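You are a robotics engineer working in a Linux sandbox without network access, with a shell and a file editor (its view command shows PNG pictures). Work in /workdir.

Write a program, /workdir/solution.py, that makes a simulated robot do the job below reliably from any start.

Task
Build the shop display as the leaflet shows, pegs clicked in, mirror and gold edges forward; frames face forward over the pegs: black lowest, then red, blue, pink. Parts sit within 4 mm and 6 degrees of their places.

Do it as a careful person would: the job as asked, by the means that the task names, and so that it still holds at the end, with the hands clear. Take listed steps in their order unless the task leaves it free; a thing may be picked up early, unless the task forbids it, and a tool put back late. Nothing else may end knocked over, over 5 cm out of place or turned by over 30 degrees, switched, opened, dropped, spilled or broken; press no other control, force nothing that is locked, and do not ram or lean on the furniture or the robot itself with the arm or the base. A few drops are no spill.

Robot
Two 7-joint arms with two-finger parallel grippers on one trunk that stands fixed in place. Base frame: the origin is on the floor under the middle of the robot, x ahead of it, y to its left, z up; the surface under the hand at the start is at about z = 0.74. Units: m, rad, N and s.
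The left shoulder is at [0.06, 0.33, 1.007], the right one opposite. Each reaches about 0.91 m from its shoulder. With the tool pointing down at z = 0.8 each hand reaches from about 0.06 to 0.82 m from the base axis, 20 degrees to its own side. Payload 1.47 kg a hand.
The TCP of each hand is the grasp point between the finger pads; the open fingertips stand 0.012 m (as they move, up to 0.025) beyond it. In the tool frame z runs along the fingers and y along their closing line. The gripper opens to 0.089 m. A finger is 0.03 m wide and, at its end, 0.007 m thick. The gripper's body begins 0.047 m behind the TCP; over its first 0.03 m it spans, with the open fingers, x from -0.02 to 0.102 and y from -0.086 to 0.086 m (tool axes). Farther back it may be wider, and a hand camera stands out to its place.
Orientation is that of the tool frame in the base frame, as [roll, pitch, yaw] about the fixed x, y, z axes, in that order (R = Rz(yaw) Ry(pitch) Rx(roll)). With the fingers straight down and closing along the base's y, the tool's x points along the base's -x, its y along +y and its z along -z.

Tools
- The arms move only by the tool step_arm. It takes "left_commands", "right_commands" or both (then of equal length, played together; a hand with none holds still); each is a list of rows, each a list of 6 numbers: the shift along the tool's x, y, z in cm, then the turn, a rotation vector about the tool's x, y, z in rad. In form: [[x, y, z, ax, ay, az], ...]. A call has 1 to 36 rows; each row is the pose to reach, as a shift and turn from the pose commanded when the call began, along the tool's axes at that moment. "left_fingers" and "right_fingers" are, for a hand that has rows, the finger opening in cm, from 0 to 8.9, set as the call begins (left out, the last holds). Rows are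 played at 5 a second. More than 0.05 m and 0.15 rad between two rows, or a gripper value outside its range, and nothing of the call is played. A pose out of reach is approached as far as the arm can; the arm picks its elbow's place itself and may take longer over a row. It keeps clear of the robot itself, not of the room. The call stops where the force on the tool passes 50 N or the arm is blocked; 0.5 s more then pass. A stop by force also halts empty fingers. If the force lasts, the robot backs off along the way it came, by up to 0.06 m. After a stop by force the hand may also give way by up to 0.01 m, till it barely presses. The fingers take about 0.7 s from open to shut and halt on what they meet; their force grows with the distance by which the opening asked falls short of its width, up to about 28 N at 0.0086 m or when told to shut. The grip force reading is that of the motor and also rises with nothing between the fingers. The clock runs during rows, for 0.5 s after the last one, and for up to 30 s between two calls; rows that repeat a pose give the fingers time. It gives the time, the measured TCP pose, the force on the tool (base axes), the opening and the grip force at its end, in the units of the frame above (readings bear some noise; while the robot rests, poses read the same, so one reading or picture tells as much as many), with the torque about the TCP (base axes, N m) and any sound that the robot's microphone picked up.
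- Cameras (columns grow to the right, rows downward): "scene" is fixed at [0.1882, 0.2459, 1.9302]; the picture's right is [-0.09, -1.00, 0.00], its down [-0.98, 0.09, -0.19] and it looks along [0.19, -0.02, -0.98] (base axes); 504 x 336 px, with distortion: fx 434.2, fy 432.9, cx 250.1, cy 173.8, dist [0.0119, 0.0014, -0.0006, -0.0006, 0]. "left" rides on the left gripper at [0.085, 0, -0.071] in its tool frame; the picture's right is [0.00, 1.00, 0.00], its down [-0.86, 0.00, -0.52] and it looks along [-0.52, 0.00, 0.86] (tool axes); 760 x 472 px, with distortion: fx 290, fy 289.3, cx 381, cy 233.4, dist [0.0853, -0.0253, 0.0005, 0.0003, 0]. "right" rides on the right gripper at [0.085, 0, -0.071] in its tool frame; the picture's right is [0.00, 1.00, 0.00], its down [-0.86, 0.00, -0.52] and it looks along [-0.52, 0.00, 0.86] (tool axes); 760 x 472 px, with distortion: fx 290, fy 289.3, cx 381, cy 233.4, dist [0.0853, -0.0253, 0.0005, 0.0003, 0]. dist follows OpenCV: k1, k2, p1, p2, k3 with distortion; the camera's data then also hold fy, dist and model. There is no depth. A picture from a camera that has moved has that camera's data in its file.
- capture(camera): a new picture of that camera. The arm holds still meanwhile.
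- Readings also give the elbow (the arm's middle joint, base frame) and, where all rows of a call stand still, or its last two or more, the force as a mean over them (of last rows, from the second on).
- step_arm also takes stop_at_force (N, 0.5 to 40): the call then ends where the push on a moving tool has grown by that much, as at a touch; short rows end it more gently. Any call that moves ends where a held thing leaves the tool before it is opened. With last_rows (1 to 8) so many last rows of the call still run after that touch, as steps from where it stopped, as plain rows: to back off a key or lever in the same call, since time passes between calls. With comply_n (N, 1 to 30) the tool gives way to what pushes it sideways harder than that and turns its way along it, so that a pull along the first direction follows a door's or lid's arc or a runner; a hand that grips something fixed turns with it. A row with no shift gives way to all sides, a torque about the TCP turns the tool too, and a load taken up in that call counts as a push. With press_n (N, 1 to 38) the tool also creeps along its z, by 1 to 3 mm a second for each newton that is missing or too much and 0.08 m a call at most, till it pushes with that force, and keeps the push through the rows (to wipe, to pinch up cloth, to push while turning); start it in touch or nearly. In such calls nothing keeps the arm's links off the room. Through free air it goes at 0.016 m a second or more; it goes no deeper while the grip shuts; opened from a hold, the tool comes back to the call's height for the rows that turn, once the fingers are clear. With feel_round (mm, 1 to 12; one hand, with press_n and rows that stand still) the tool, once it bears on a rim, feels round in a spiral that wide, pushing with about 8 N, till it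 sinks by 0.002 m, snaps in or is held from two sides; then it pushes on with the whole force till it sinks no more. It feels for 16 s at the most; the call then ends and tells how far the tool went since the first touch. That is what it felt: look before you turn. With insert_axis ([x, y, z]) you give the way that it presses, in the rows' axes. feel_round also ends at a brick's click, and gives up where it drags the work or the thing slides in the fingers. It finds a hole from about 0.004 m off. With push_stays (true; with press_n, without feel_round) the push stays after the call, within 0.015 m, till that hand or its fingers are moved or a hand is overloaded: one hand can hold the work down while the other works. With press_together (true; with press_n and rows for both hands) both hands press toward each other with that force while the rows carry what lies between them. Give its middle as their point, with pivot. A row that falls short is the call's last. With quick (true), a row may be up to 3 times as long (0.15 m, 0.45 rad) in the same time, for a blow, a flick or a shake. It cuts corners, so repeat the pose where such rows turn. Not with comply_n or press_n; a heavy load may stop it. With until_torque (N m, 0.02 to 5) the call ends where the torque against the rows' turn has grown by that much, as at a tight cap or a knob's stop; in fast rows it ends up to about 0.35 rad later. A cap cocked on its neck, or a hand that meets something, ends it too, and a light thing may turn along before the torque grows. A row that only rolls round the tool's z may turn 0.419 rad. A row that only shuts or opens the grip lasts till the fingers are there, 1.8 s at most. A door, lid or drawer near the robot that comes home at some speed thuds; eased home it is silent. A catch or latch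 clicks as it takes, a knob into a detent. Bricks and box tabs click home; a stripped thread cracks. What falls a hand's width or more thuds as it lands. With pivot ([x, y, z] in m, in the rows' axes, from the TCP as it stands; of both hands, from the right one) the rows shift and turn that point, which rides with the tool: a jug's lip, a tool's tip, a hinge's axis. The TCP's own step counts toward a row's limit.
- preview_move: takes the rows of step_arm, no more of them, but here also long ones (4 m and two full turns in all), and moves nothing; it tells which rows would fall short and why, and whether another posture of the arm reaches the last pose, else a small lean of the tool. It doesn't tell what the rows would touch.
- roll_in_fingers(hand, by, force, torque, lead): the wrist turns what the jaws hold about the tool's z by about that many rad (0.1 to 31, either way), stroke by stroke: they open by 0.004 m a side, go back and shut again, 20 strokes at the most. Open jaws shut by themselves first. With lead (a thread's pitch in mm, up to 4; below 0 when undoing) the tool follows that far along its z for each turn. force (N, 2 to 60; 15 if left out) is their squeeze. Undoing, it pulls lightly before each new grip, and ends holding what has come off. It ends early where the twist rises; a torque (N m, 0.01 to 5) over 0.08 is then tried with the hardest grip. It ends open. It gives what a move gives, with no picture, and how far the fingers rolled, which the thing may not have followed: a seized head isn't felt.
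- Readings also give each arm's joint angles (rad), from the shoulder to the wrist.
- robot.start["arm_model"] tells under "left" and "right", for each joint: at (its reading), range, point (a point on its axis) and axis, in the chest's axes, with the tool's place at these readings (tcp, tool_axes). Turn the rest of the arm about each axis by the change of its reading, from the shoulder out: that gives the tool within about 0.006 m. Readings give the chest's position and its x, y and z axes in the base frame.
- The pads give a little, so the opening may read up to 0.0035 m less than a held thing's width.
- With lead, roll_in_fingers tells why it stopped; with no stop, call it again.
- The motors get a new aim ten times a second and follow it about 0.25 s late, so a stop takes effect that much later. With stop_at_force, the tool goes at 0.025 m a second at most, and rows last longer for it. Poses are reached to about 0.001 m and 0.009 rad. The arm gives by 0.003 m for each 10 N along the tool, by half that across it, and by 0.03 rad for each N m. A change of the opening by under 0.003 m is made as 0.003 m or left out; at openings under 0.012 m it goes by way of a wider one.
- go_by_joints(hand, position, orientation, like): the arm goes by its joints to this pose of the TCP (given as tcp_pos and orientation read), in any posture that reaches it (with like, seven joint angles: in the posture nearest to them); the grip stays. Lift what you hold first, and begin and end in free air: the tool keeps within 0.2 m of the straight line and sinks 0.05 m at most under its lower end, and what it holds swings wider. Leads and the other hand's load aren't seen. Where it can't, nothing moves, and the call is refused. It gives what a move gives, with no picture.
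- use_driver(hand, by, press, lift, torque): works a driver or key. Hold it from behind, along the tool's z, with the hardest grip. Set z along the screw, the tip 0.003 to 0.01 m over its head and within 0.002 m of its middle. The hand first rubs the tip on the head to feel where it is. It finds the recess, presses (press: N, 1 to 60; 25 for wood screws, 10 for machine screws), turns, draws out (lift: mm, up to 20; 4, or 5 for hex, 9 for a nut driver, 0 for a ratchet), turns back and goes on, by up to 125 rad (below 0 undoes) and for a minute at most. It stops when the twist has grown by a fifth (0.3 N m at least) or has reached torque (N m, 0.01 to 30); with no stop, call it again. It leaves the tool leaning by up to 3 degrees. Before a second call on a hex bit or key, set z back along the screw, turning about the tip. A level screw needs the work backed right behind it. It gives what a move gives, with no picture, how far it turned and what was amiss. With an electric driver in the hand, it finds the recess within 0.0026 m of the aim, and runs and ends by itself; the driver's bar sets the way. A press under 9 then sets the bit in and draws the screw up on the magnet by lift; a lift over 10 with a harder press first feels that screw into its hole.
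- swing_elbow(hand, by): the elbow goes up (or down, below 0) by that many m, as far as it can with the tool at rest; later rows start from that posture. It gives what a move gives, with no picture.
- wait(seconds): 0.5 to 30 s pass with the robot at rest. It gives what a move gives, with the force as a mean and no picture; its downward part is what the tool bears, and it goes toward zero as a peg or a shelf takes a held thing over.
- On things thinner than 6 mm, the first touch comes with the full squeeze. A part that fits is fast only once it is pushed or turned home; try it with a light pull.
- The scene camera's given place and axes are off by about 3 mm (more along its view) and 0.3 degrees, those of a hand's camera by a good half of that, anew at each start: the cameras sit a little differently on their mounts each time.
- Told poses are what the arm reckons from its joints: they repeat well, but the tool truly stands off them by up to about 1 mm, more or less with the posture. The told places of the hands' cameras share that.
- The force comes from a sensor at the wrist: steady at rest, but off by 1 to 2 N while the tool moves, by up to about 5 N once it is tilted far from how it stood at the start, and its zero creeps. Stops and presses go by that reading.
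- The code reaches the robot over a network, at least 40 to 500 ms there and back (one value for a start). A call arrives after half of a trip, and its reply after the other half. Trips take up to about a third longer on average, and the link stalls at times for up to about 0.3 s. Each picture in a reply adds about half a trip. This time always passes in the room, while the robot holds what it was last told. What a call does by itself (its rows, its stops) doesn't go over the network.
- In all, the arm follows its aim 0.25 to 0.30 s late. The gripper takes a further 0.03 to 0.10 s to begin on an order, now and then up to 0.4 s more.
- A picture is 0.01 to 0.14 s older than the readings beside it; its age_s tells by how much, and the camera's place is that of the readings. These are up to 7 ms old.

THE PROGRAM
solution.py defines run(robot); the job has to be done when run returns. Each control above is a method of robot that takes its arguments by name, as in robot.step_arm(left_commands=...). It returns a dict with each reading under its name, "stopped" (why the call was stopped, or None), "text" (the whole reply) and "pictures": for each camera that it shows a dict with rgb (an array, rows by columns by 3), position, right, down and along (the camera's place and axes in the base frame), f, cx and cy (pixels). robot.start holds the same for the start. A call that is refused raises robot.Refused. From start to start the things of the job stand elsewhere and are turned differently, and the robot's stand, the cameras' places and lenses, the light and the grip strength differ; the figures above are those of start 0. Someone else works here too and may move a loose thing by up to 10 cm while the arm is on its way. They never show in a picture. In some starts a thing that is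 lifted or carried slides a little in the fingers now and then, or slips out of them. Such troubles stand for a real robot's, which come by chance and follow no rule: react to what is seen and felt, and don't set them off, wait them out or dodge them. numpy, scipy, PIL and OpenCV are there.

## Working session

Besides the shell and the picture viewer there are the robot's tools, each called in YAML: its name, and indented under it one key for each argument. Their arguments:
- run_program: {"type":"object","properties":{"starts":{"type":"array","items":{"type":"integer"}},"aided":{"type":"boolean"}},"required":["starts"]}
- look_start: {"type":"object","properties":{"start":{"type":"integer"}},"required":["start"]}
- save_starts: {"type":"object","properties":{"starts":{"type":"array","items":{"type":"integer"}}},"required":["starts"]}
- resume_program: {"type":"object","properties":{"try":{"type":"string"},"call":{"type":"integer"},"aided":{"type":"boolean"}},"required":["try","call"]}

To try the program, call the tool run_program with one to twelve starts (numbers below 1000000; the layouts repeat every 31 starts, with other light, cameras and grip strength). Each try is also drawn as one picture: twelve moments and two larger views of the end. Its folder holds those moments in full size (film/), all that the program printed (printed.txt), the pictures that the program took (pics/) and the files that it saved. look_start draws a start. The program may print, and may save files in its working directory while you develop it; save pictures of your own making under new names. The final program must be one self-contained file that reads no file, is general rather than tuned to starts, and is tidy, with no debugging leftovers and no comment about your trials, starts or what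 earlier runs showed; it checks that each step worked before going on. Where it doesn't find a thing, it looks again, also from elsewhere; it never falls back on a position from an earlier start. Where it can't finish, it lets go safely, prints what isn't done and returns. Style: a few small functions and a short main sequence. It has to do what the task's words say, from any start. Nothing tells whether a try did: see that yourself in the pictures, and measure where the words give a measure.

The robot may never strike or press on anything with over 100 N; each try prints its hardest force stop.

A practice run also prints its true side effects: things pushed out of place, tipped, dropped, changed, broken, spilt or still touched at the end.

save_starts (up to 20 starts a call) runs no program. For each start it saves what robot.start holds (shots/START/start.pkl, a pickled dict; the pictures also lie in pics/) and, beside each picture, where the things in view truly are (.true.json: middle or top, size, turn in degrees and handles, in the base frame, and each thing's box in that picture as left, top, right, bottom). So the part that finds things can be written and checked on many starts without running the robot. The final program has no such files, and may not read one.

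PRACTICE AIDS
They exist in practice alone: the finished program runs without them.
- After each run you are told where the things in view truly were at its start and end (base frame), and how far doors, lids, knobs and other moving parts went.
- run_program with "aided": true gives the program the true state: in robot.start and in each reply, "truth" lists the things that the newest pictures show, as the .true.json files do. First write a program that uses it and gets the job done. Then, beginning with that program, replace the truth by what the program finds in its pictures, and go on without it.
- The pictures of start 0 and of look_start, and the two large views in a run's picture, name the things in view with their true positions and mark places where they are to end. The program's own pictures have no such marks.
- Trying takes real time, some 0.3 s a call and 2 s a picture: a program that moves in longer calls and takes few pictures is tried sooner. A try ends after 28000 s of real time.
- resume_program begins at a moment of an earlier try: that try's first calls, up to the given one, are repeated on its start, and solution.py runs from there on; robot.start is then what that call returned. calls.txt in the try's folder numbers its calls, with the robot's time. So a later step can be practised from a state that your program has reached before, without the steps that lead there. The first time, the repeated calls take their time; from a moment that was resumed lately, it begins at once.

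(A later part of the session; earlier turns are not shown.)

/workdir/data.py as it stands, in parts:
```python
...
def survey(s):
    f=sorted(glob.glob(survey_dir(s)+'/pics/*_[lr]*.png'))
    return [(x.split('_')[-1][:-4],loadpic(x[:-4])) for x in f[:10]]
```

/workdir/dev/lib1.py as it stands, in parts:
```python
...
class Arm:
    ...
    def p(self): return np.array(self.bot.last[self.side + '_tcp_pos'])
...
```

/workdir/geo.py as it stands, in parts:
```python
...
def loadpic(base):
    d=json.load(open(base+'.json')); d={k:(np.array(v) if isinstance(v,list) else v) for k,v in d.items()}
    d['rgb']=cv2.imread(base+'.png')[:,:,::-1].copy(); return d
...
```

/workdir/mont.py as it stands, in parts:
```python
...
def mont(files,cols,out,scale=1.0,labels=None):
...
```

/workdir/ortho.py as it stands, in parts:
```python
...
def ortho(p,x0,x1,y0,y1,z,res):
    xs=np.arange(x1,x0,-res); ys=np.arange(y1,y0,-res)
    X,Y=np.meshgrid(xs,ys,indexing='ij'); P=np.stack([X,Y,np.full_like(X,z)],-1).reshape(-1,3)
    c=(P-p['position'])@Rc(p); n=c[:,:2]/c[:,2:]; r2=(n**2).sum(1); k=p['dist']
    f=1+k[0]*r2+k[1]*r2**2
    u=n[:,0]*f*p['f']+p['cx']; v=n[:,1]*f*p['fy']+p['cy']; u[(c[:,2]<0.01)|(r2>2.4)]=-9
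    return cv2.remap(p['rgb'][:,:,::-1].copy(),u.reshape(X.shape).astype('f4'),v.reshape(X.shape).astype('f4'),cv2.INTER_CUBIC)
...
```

View /workdir/view/a.png

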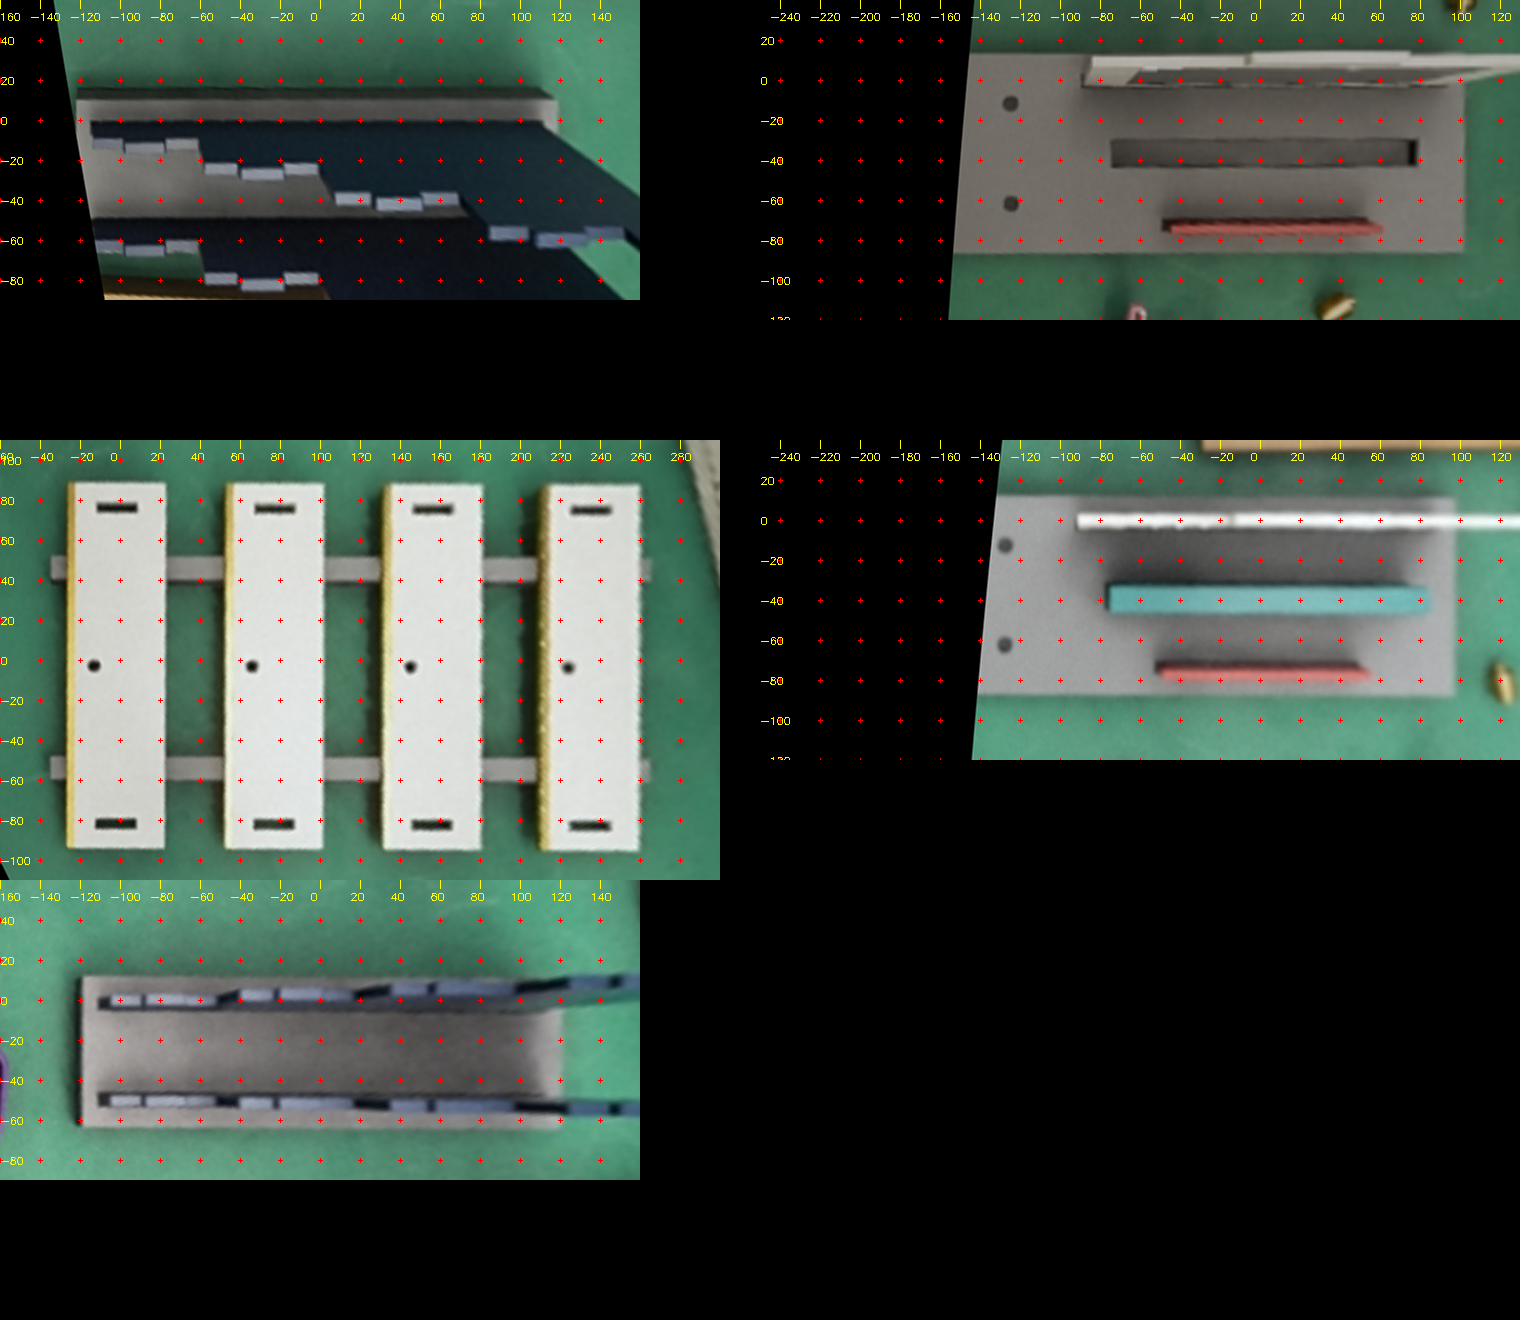

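```bash
cd /workdir && ls && ls dev runs && cat dev/lib1.py dev/kin.py
```

```text
data.py
dev
geo.py
mont.py
ortho.py
pics
runs
shots
solution.py
start0
truth.py
view
dev:
kin.py
lib0.py
lib1.py
t1.py
t2.py
t3.py
t4.py
t5.py
t6.py
t7.py

runs:
002_start1
004_start6
005_start6
006_start6
007_start6
008_start0
008_start2
008_start4
008_start6
009_start1
009_start10
009_start11
009_start15
009_start17
009_start2
009_start25
009_start27
009_start3
009_start6
009_start7
009_start9
010_start0
010_start12
010_start13
010_start14
010_start16
010_start21
010_start28
010_start30
010_start4
010_start5
010_start6
010_start8
011_start14
011_start18
011_start19
011_start20
011_start21
011_start22
011_start23
011_start24
011_start26
011_start29
011_start4
import numpy as np, cv2, math, os, pickle
from scipy.spatial.transform import Rotation as Rot

DOWN = np.diag([-1.0, 1.0, -1.0])
CAM_AT = np.array([0.085, 0, -0.071])
def rz(a): return Rot.from_euler('z', a).as_matrix()
def ry(a): return Rot.from_euler('y', a).as_matrix()
def rx(a): return Rot.from_euler('x', a).as_matrix()

class Arm:
    def __init__(self, bot, side):
        self.bot, self.side = bot, side
        self.sync()
    def sync(self): self.ap, self.aR = self.p, self.R
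    @property
    def p(self): return np.array(self.bot.last[self.side + '_tcp_pos'])
    @property
    def R(self): return Rot.from_euler('xyz', self.bot.last[self.side + '_orientation']).as_matrix()
    @property
    def force(self): return np.array(self.bot.last[self.side + '_force'])
    @property
    def width(self): return self.bot.last[self.side + '_gripper_width']
    @property
    def q(self): return np.array(self.bot.last[self.side + '_joint angles'])
    def rows(self, p, R, step=0.04, turn=0.13):
        d = self.aR.T @ (np.array(p) - self.ap); w = Rot.from_matrix(self.aR.T @ R).as_rotvec()
        n = max(1, math.ceil(max(np.linalg.norm(d) / step, np.linalg.norm(w) / turn)))
        return [list(map(float, np.r_[d * 100, w] * k / n)) for k in range(1, n + 1)]
    def step(self, rows, fingers=None, **kw):
        kw[self.side + '_commands'] = rows
        if fingers is not None: kw[self.side + '_fingers'] = fingers * 100
        r = self.bot.call('step_arm', **kw)
        if r['stopped'] or 'press_n' in kw or 'out of reach' in r['text']: self.sync()
        else: self.ap, self.aR = self.ap + self.aR @ np.array(rows[-1][:3]) / 100, self.aR @ Rot.from_rotvec(rows[-1][3:]).as_matrix()
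        return r
    def move(self, p, R=None, fingers=None, step=0.04, turn=0.13, **kw):
        R = self.aR if R is None else R
        while True:
            rows = self.rows(p, R, step, turn)
            r = self.step(rows[:36], fingers, **kw)
            if len(rows) <= 36 or r['stopped']: return r
    def grip(self, w, n=4):
        return self.step([[0.0] * 6] * n, w)
    def look(self):
        return self.bot.robot.capture(camera=self.side)['pictures'][self.side]

class Bot:
    def __init__(self, robot):
        self.robot, self.last = robot, robot.start
        self.left, self.right = Arm(self, 'left'), Arm(self, 'right')
    def call(self, name, **kw):
        r = getattr(self.robot, name)(**kw)
        self.last = {**self.last, **r}
        return r

def cam_pose(target, dist, tilt, yaw=0.0):
    """tool pose whose camera looks at target; tilt = angle of view from the vertical"""
    R = rz(yaw) @ ry(-(tilt - 0.5455)) @ DOWN
    along = R @ np.array([-0.519, 0, 0.855])
    return np.array(target) - dist * along - R @ CAM_AT, R
def skew(a):
    return np.array([[0, -a[2], a[1]], [a[2], 0, -a[0]], [-a[1], a[0], 0]])

class Chain:
    def __init__(self, start, side):
        m = start['arm_model'][side]
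        chest = np.array(start['chest position'])
        self.at, self.axis = np.array(m['at']), np.array(m['axis'])
        self.axis /= np.linalg.norm(self.axis, axis=1)[:, None]
        self.point = np.array(m['point']) + chest
        self.tcp, self.tool = np.array(m['tcp']) + chest, Rot.from_matrix(np.array(m['tool_axes']).T).as_matrix()
        self.low, self.high = np.array(m['range']).T
    def forward(self, q):
        n = len(q)
        R, t = np.tile(np.eye(3), (n, 1, 1)), np.zeros((n, 3))
        points, axes = np.empty((n, 7, 3)), np.empty((n, 7, 3))
        for j in range(7):
            points[:, j], axes[:, j] = R @ self.point[j] + t, R @ self.axis[j]
            a, K = (q[:, j] - self.at[j])[:, None, None], skew(self.axis[j])
            R = R @ (np.eye(3) + np.sin(a) * K + (1 - np.cos(a)) * (K @ K))
            t = points[:, j] - R @ self.point[j]
        return R @ self.tcp + t, R @ self.tool, points, axes
    def solve(self, p, R, q, rounds=40):
        """Joint angles for each pose, from the guesses q; elbow kept up, joints kept off their ends."""
        q = np.array(q, float)
        rest = np.array([1.1, -0.3, -0.7, 2.0, 0, 1.3, 0]); pull = np.array([0, 1, 0.5, 0, 0.3, 0, 0])
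        for k in range(rounds):
            t, M, points, axes = self.forward(q)
            e = np.c_[p - t, 0.3 * Rot.from_matrix(R @ M.transpose(0, 2, 1)).as_rotvec()]
            J = np.concatenate([np.cross(axes, t[:, None] - points), 0.3 * axes], 2).transpose(0, 2, 1)
            inv = J.transpose(0, 2, 1) @ np.linalg.inv(J @ J.transpose(0, 2, 1) + 2e-4 * np.eye(6))
            drift = 0.15 * pull * (rest - q) * (k < rounds - 10)
            dq = (inv @ (e - (J @ drift[..., None])[..., 0])[..., None])[..., 0] + drift
            q += dq / np.maximum(1, np.abs(dq).max(1, keepdims=True) / 0.4)
            q[:, :6] = np.clip(q[:, :6], self.low[:6] + 0.1, self.high[:6] - 0.1)
        q[:, 6] = (q[:, 6] + np.pi) % (2 * np.pi) - np.pi
        return q, np.linalg.norm(e, axis=1)

Q0 = np.array([1.1, -0.3, -0.7, 2.0, 0, 1.3, -2.5])
def frame(z, y):
    z = np.array(z, float); z /= np.linalg.norm(z); y = np.array(y, float); y -= z * (y @ z); y /= np.linalg.norm(y)
    return np.array([np.cross(y, z), y, z]).T
def jump(A, p, R):
    c = Chain(A.bot.robot.start, A.side)
    q, e = c.solve(np.array([p], float), np.array([R]), [Q0])
    t0 = A.bot.last['clock']
    r = A.bot.call('go_by_joints', hand=A.side, position=list(map(float, p)), orientation=list(map(float, Rot.from_matrix(R).as_euler('xyz'))), like=list(map(float, q[0])))
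    print('jump', A.side, np.round(q[0], 2), np.round(e, 4), '->', A.q, A.p, round(r['clock'] - t0, 1), notes(r))
    return r
def notes(r):
    return [l for l in r['text'].split('\n') if not l.startswith(('left_', 'right_', 'chest', 'clock', 'left joints', 'right joints'))]
```

```bash
cd /workdir && cat geo.py ortho.py truth.py data.py mont.py && cat dev/t7.py && nproc && free -m
```

```text
import numpy as np, cv2, json, pickle
def loadpic(base):
    d=json.load(open(base+'.json')); d={k:(np.array(v) if isinstance(v,list) else v) for k,v in d.items()}
    d['rgb']=cv2.imread(base+'.png')[:,:,::-1].copy(); return d
def K(p): return np.array([[p['f'],0,p['cx']],[0,p['fy'],p['cy']],[0,0,1.]])
def Rc(p): return np.array([p['right'],p['down'],p['along']]).T
def rays(p,uv):
    n=cv2.undistortPoints(np.array(uv,float).reshape(-1,1,2),K(p),np.array(p['dist'],float)).reshape(-1,2)
    return np.c_[n,np.ones(len(n))]@Rc(p).T
def onz(p,uv,z):
    r=rays(p,uv); return p['position']+r*((z-p['position'][2])/r[:,2:3])
def proj(p,X):
    c=(np.array(X,float).reshape(-1,3)-p['position'])@Rc(p)
    return cv2.projectPoints(c,np.zeros(3),np.zeros(3),K(p),np.array(p['dist'],float))[0].reshape(-1,2)
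def tri(pics,uvs):
    A=np.zeros((3,3));b=np.zeros(3)
    for p,uv in zip(pics,uvs):
        r=rays(p,[uv])[0]; r/=np.linalg.norm(r); M=np.eye(3)-np.outer(r,r); A+=M; b+=M@p['position']
    return np.linalg.solve(A,b)
from geo import *
def ortho(p,x0,x1,y0,y1,z,res):
    xs=np.arange(x1,x0,-res); ys=np.arange(y1,y0,-res)
    X,Y=np.meshgrid(xs,ys,indexing='ij'); P=np.stack([X,Y,np.full_like(X,z)],-1).reshape(-1,3)
    c=(P-p['position'])@Rc(p); n=c[:,:2]/c[:,2:]; r2=(n**2).sum(1); k=p['dist']
    f=1+k[0]*r2+k[1]*r2**2
    u=n[:,0]*f*p['f']+p['cx']; v=n[:,1]*f*p['fy']+p['cy']; u[(c[:,2]<0.01)|(r2>2.4)]=-9
    return cv2.remap(p['rgb'][:,:,::-1].copy(),u.reshape(X.shape).astype('f4'),v.reshape(X.shape).astype('f4'),cv2.INTER_CUBIC)
def plane(p,o,ex,ey,u0,u1,v0,v1,res,grid=0.01):
    us=np.arange(u0,u1,res); vs=np.arange(v1,v0,-res)
    U,V=np.meshgrid(us,vs); P=(np.array(o)+U[...,None]*np.array(ex)+V[...,None]*np.array(ey)).reshape(-1,3)
    c=(P-p['position'])@Rc(p); n=c[:,:2]/c[:,2:]; r2=(n**2).sum(1); k=p['dist']
    f=1+k[0]*r2+k[1]*r2**2
    x,y=n.T
    u=(x*f+2*k[2]*x*y+k[3]*(r2+2*x*x))*p['f']+p['cx']; v=(y*f+k[2]*(r2+2*y*y)+2*k[3]*x*y)*p['fy']+p['cy']; u[(c[:,2]<0.01)|(r2>2.4)]=-9
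    im=cv2.remap(p['rgb'][:,:,::-1].copy(),u.reshape(U.shape).astype('f4'),v.reshape(U.shape).astype('f4'),cv2.INTER_CUBIC)
    if grid:
        for a in np.arange(np.ceil(u0/grid),u1/grid):
            x=int(round((a*grid-u0)/res)); cv2.line(im,(x,0),(x,8),(0,255,255),1); cv2.putText(im,f'{a*grid*1000:.0f}',(x-10,20),0,0.35,(0,255,255),1)
            for b in np.arange(np.ceil(v0/grid),v1/grid):
                y=int(round((v1-b*grid)/res)); cv2.drawMarker(im,(x,y),(0,0,255),cv2.MARKER_CROSS,4,1)
        for b in np.arange(np.ceil(v0/grid),v1/grid):
            y=int(round((v1-b*grid)/res)); cv2.putText(im,f'{b*grid*1000:.0f}',(0,y+4),0,0.35,(0,255,255),1)
    return im
import json,glob,numpy as np
def things(s):
    out=[]
    for c in ('scene','left','right'):
        for t in json.load(open(f'shots/{s}/pics/000_{c}.true.json'))['things']:
            t=dict(t); t.pop('box',None)
            if t not in out: out.append(t)
    return out
import glob,re,numpy as np
from geo import loadpic
def survey_dir(s):
    for b in ('010','011','009'):
        d=f'runs/{b}_start{s}'
        if glob.glob(d): return d
def survey(s):
    f=sorted(glob.glob(survey_dir(s)+'/pics/*_[lr]*.png'))
    return [(x.split('_')[-1][:-4],loadpic(x[:-4])) for x in f[:10]]
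import sys,cv2,numpy as np
def mont(files,cols,out,scale=1.0,labels=None):
    ims=[cv2.imread(f) if isinstance(f,str) else f for f in files]
    if scale!=1: ims=[cv2.resize(i,None,fx=scale,fy=scale,interpolation=cv2.INTER_AREA if scale<1 else cv2.INTER_CUBIC) for i in ims]
    h=max(i.shape[0] for i in ims);w=max(i.shape[1] for i in ims)
    rows=(len(ims)+cols-1)//cols
    M=np.zeros((rows*h,cols*w,3),np.uint8)
    for k,i in enumerate(ims):
        i=i.copy()
        if labels: cv2.putText(i,str(labels[k]),(4,18),0,0.6,(0,255,255),2)
        M[k//cols*h:k//cols*h+i.shape[0],k%cols*w:k%cols*w+i.shape[1]]=i
    cv2.imwrite(out,M)
LOG = open('log.txt', 'w')
def log(*a): print(*a, file=LOG, flush=True)
np.set_printoptions(precision=4, suppress=True, linewidth=160)
def tipz(w):
    s = (w / 2 - 0.009) / 0.055
    return -0.03 + 0.055 * math.sqrt(1 - s * s)
def jump(A, p, R):
    c = Chain(A.bot.robot.start, A.side)
    q, e = c.solve(np.array([p], float), np.array([R]), [Q0])
    r = A.bot.call('go_by_joints', hand=A.side, position=list(map(float, p)), orientation=list(map(float, Rot.from_matrix(R).as_euler('xyz'))), like=list(map(float, q[0])))
    A.ap, A.aR = np.array(p, float), R
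    log('jump', A.p - p, A.side, np.round(q[0], 2), e, notes(r))
def mv(A, p, R=None, tag='', **kw):
    r = A.move(p, R, **kw)
    log(tag, A.side, f"t={r['clock']:.1f}", 'err', np.round((A.p - p) * 1000, 1), 'rot', np.round(Rot.from_matrix(A.R @ (A.aR if R is None else R).T).as_rotvec() * 1000), 'F', A.force, 'w', A.width, [n[:90] for n in notes(r)])
    return r
def grip(A, w, n=3):
    r = A.grip(w, n); log('grip', A.side, w, A.width, r[A.side + '_gripper_force'], A.force, notes(r))
def look(A, name=None):
    r = A.bot.call('capture', camera=A.side)
    log('look', A.side, A.p, [(t['centre'], t['yaw'], t['tilt']) for t in r['truth'] if name and name in t['name']])
    return r
def find(b, name): return [t for t in b.T if name in t['name']]
def axes(t):
    a = math.radians(t['yaw']); return np.array(t['centre']), np.array([math.cos(a), math.sin(a), 0]), np.array([-math.sin(a), math.cos(a), 0])
UP = np.array([0, 0, 1.0])
def tool(z, y, cam):
    R = frame(z, y)
    return R if R[:, 0] @ cam > 0 else R @ rz(math.pi)
def both(b, pl, pr):
    Rl, Rr = rz(0.2) @ DOWN, rz(-0.1) @ DOWN
    a, c = b.left.rows(pl, Rl), b.right.rows(pr, Rr)
    n = max(len(a), len(c)); a += [a[-1]] * (n - len(a)); c += [c[-1]] * (n - len(c))
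    r = b.call('step_arm', left_commands=a, right_commands=c); log('survey', notes(r))
    b.left.sync(); b.right.sync()
def survey(b):
    for x, yl, yr in [(0.56, 0.2, -0.32), (0.56, 0.55, -0.02), (0.44, 0.68, 0.1), (0.44, 0.36, -0.17)]:
        both(b, [x, yl, 1.1], [x, yr, 1.1]); b.left.look(); b.right.look()
    both(b, [0.35, 0.5, 1.12], [0.35, -0.4, 1.12])
def over(A, p, R, fingers=None):
    s = np.array([0.06, 0.33 if A.side == 'left' else -0.33]); d = p[:2] - s
    jump(A, [*(s + d * min(1, 0.58 / np.linalg.norm(d))), 1.05], R)
def pick(A, tip, R, w, opening, name, back=0.05):
    p = tip - R[:, 2] * tipz(w)
    over(A, p, R); mv(A, p - R[:, 2] * (back + 0.06), R, fingers=opening); look(A, name)
    mv(A, p - R[:, 2] * back, R); look(A, name); mv(A, p, R, 'at', step=0.015); grip(A, 0.0); look(A, name)
    return p


def cycle(b, A, t, tip, R, w, opening):
    name = t['name']; ref = [np.array(t['centre'])]
    def see(tag):
        T = [x for x in A.bot.call('capture', camera=A.side)['truth'] if x['name'] == name]
        if not T: log(tag, 'unseen', A.width); return None
        x = min(T, key=lambda x: np.linalg.norm(np.array(x['centre']) - (A.p + off if A.width > 0.002 and tag != 'end' else ref[0])))
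        log('S', tag, f"t={b.last['clock']:.1f}", np.round((np.array(x['centre']) - A.p) * 1000), x['centre'], x['yaw'], x['tilt'], A.width); return x
    p = tip - R[:, 2] * tipz(w); off = ref[0] - p
    log('CYCLE', name, t['centre'], t['yaw'])
    mv(A, [*A.ap[:2], 1.04]); mv(A, [*p[:2], 1.0], R, fingers=opening); mv(A, p + UP * 0.08, R)
    mv(A, p, R, step=0.02); see('open'); grip(A, 0)
    if A.width > 0.002:
        for tag, q, step in (('3cm', p + UP * 0.03, 0.005), ('20cm', p + UP * 0.2, 0.025), ('away', p + UP * 0.2 + [-0.05, -0.15 if A is b.left else -0.1, 0], 0.03), ('back', p + UP * 0.03, None)):
            if step is None: r = mv(A, p + UP * 0.2, R); r = r if r['stopped'] else mv(A, q, R, step=0.03)
            else: r = mv(A, q, R, step=step)
            if r['stopped']: log('LOST at', tag, np.round((A.p - p) * 1000), r['stopped'][:30]); break
            see(tag)
        else: mv(A, p, R, 'down', step=0.005, stop_at_force=4)
    grip(A, opening); mv(A, A.ap + UP * 0.1, R); x = see('end')
    return x or t
def run(robot):
    b = Bot(robot); b.T = robot.start['truth']; s = int(os.getcwd().split('start')[-1])
    survey(b)
    reach = lambda t, y: np.hypot(t['centre'][0] - 0.06, t['centre'][1] - y)
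    S = [t for t in find(b, 'shelf') if reach(t, 0.33) < 0.63]; F = [t for t in find(b, 'frame') if reach(t, -0.33) < 0.63]; P = [t for t in find(b, 'side') if reach(t, 0.33) < 0.63]
    for k in range(13):
        kind = 'PFSPF'[(k + s) % 5]; L = {'P': P, 'F': F, 'S': S}[kind]
        L[:] = [t for t in L if t['tilt'] < 8]
        if not L: continue
        t = L[0]; c, a, n = axes(t)
        if kind == 'P': L[0] = cycle(b, b.left, t, c + a * 0.024 - UP * 0.035, tool(-UP, n, [-1, 0, 0]), 0.005, 0.02)
        if kind == 'S': L[0] = cycle(b, b.left, t, c - UP * 0.0115, tool(-UP, n, [0, -1, 0]), 0.048, 0.064)
        if kind == 'F': L[0] = cycle(b, b.right, t, c + n * 0.004 - UP * 0.015, tool(-UP, n, [0, 1, 0]), 0.024, 0.04)
2
               total        used        free      shared  buff/cache   available
Mem:            3984         349        3608          13         253        3635
Swap:              0           0           0
```

View /workdir/start0/pics/000_scene.png

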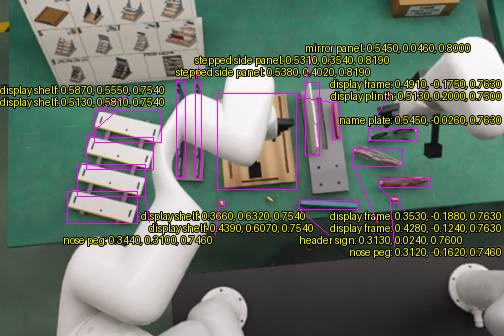

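```bash
cd /workdir && python3 -c "
from data import *; from mont import mont
for s in (0,):
    P=survey(s)
    mont([p['rgb'][::-1,::-1,::-1].copy() for c,p in P[2:6]],2,'view/a.png',1.0)
"
```

```text
(no output)
```

View /workdir/view/a.png

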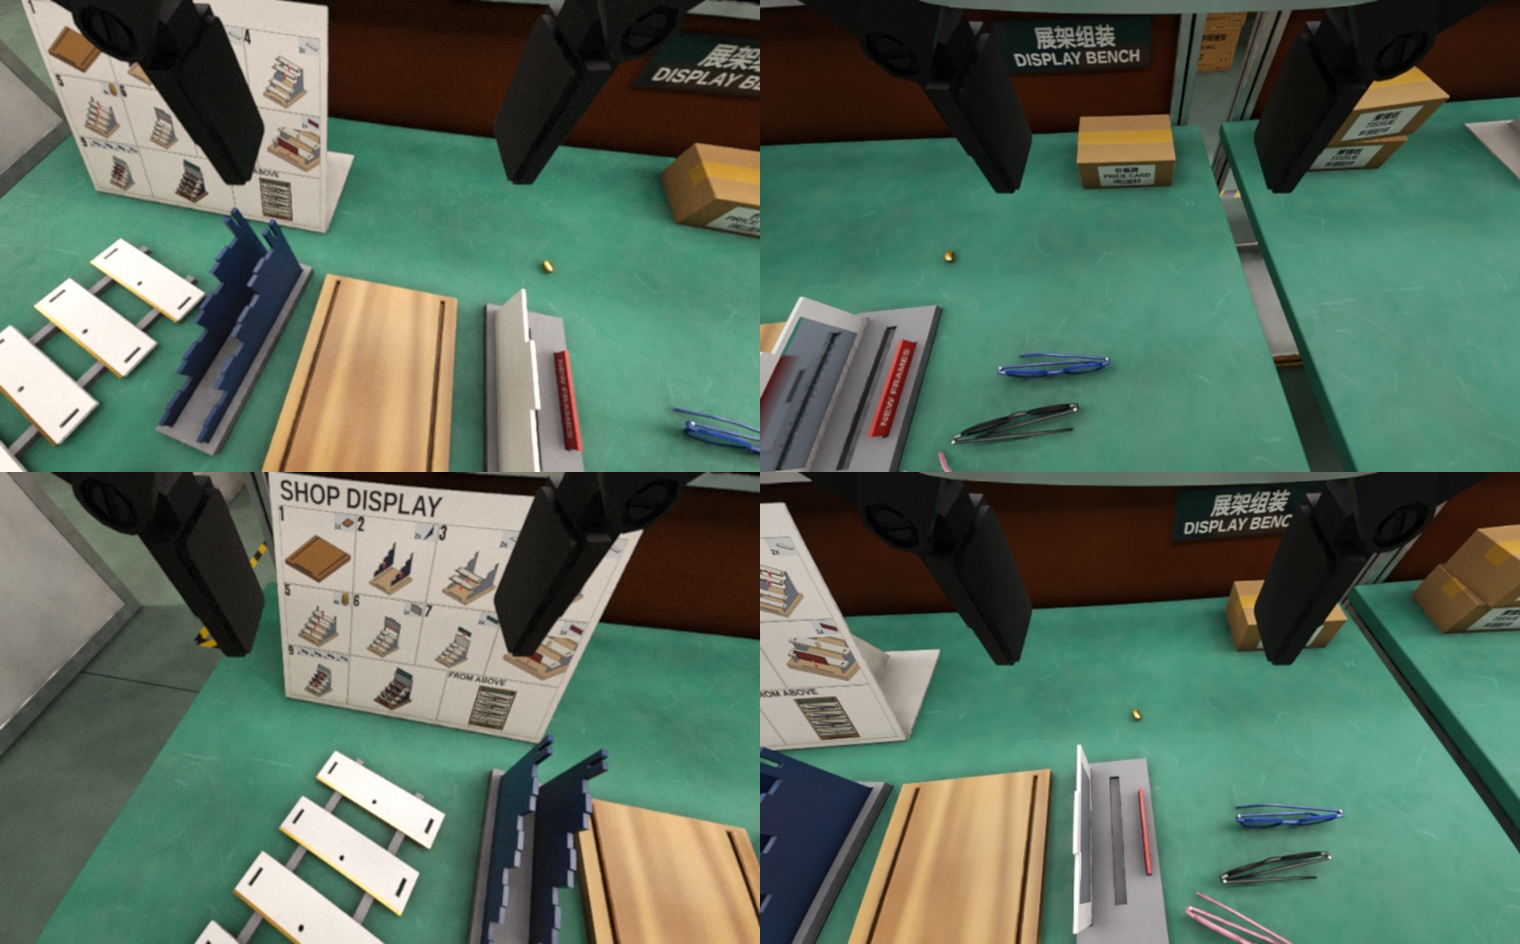

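```bash
cd /workdir && python3 -c "
from data import *; from mont import mont
for s in (0,):
    P=survey(s)
    mont([p['rgb'][::-1,::-1,::-1].copy() for c,p in P[6:10]],2,'view/a.png',1.0)
from ortho import *
ims=[]
for s in range(31):
    p=loadpic(f'shots/{s}/pics/000_scene')
    ims.append(ortho(p,0.15,1.05,-0.5,0.9,0.75,0.0036))
mont(ims[:16],4,'view/b.png',1.0,list(range(16)))
mont(ims[16:],4,'view/c.png',1.0,list(range(16,31)))
"
```

```text
(no output)
```

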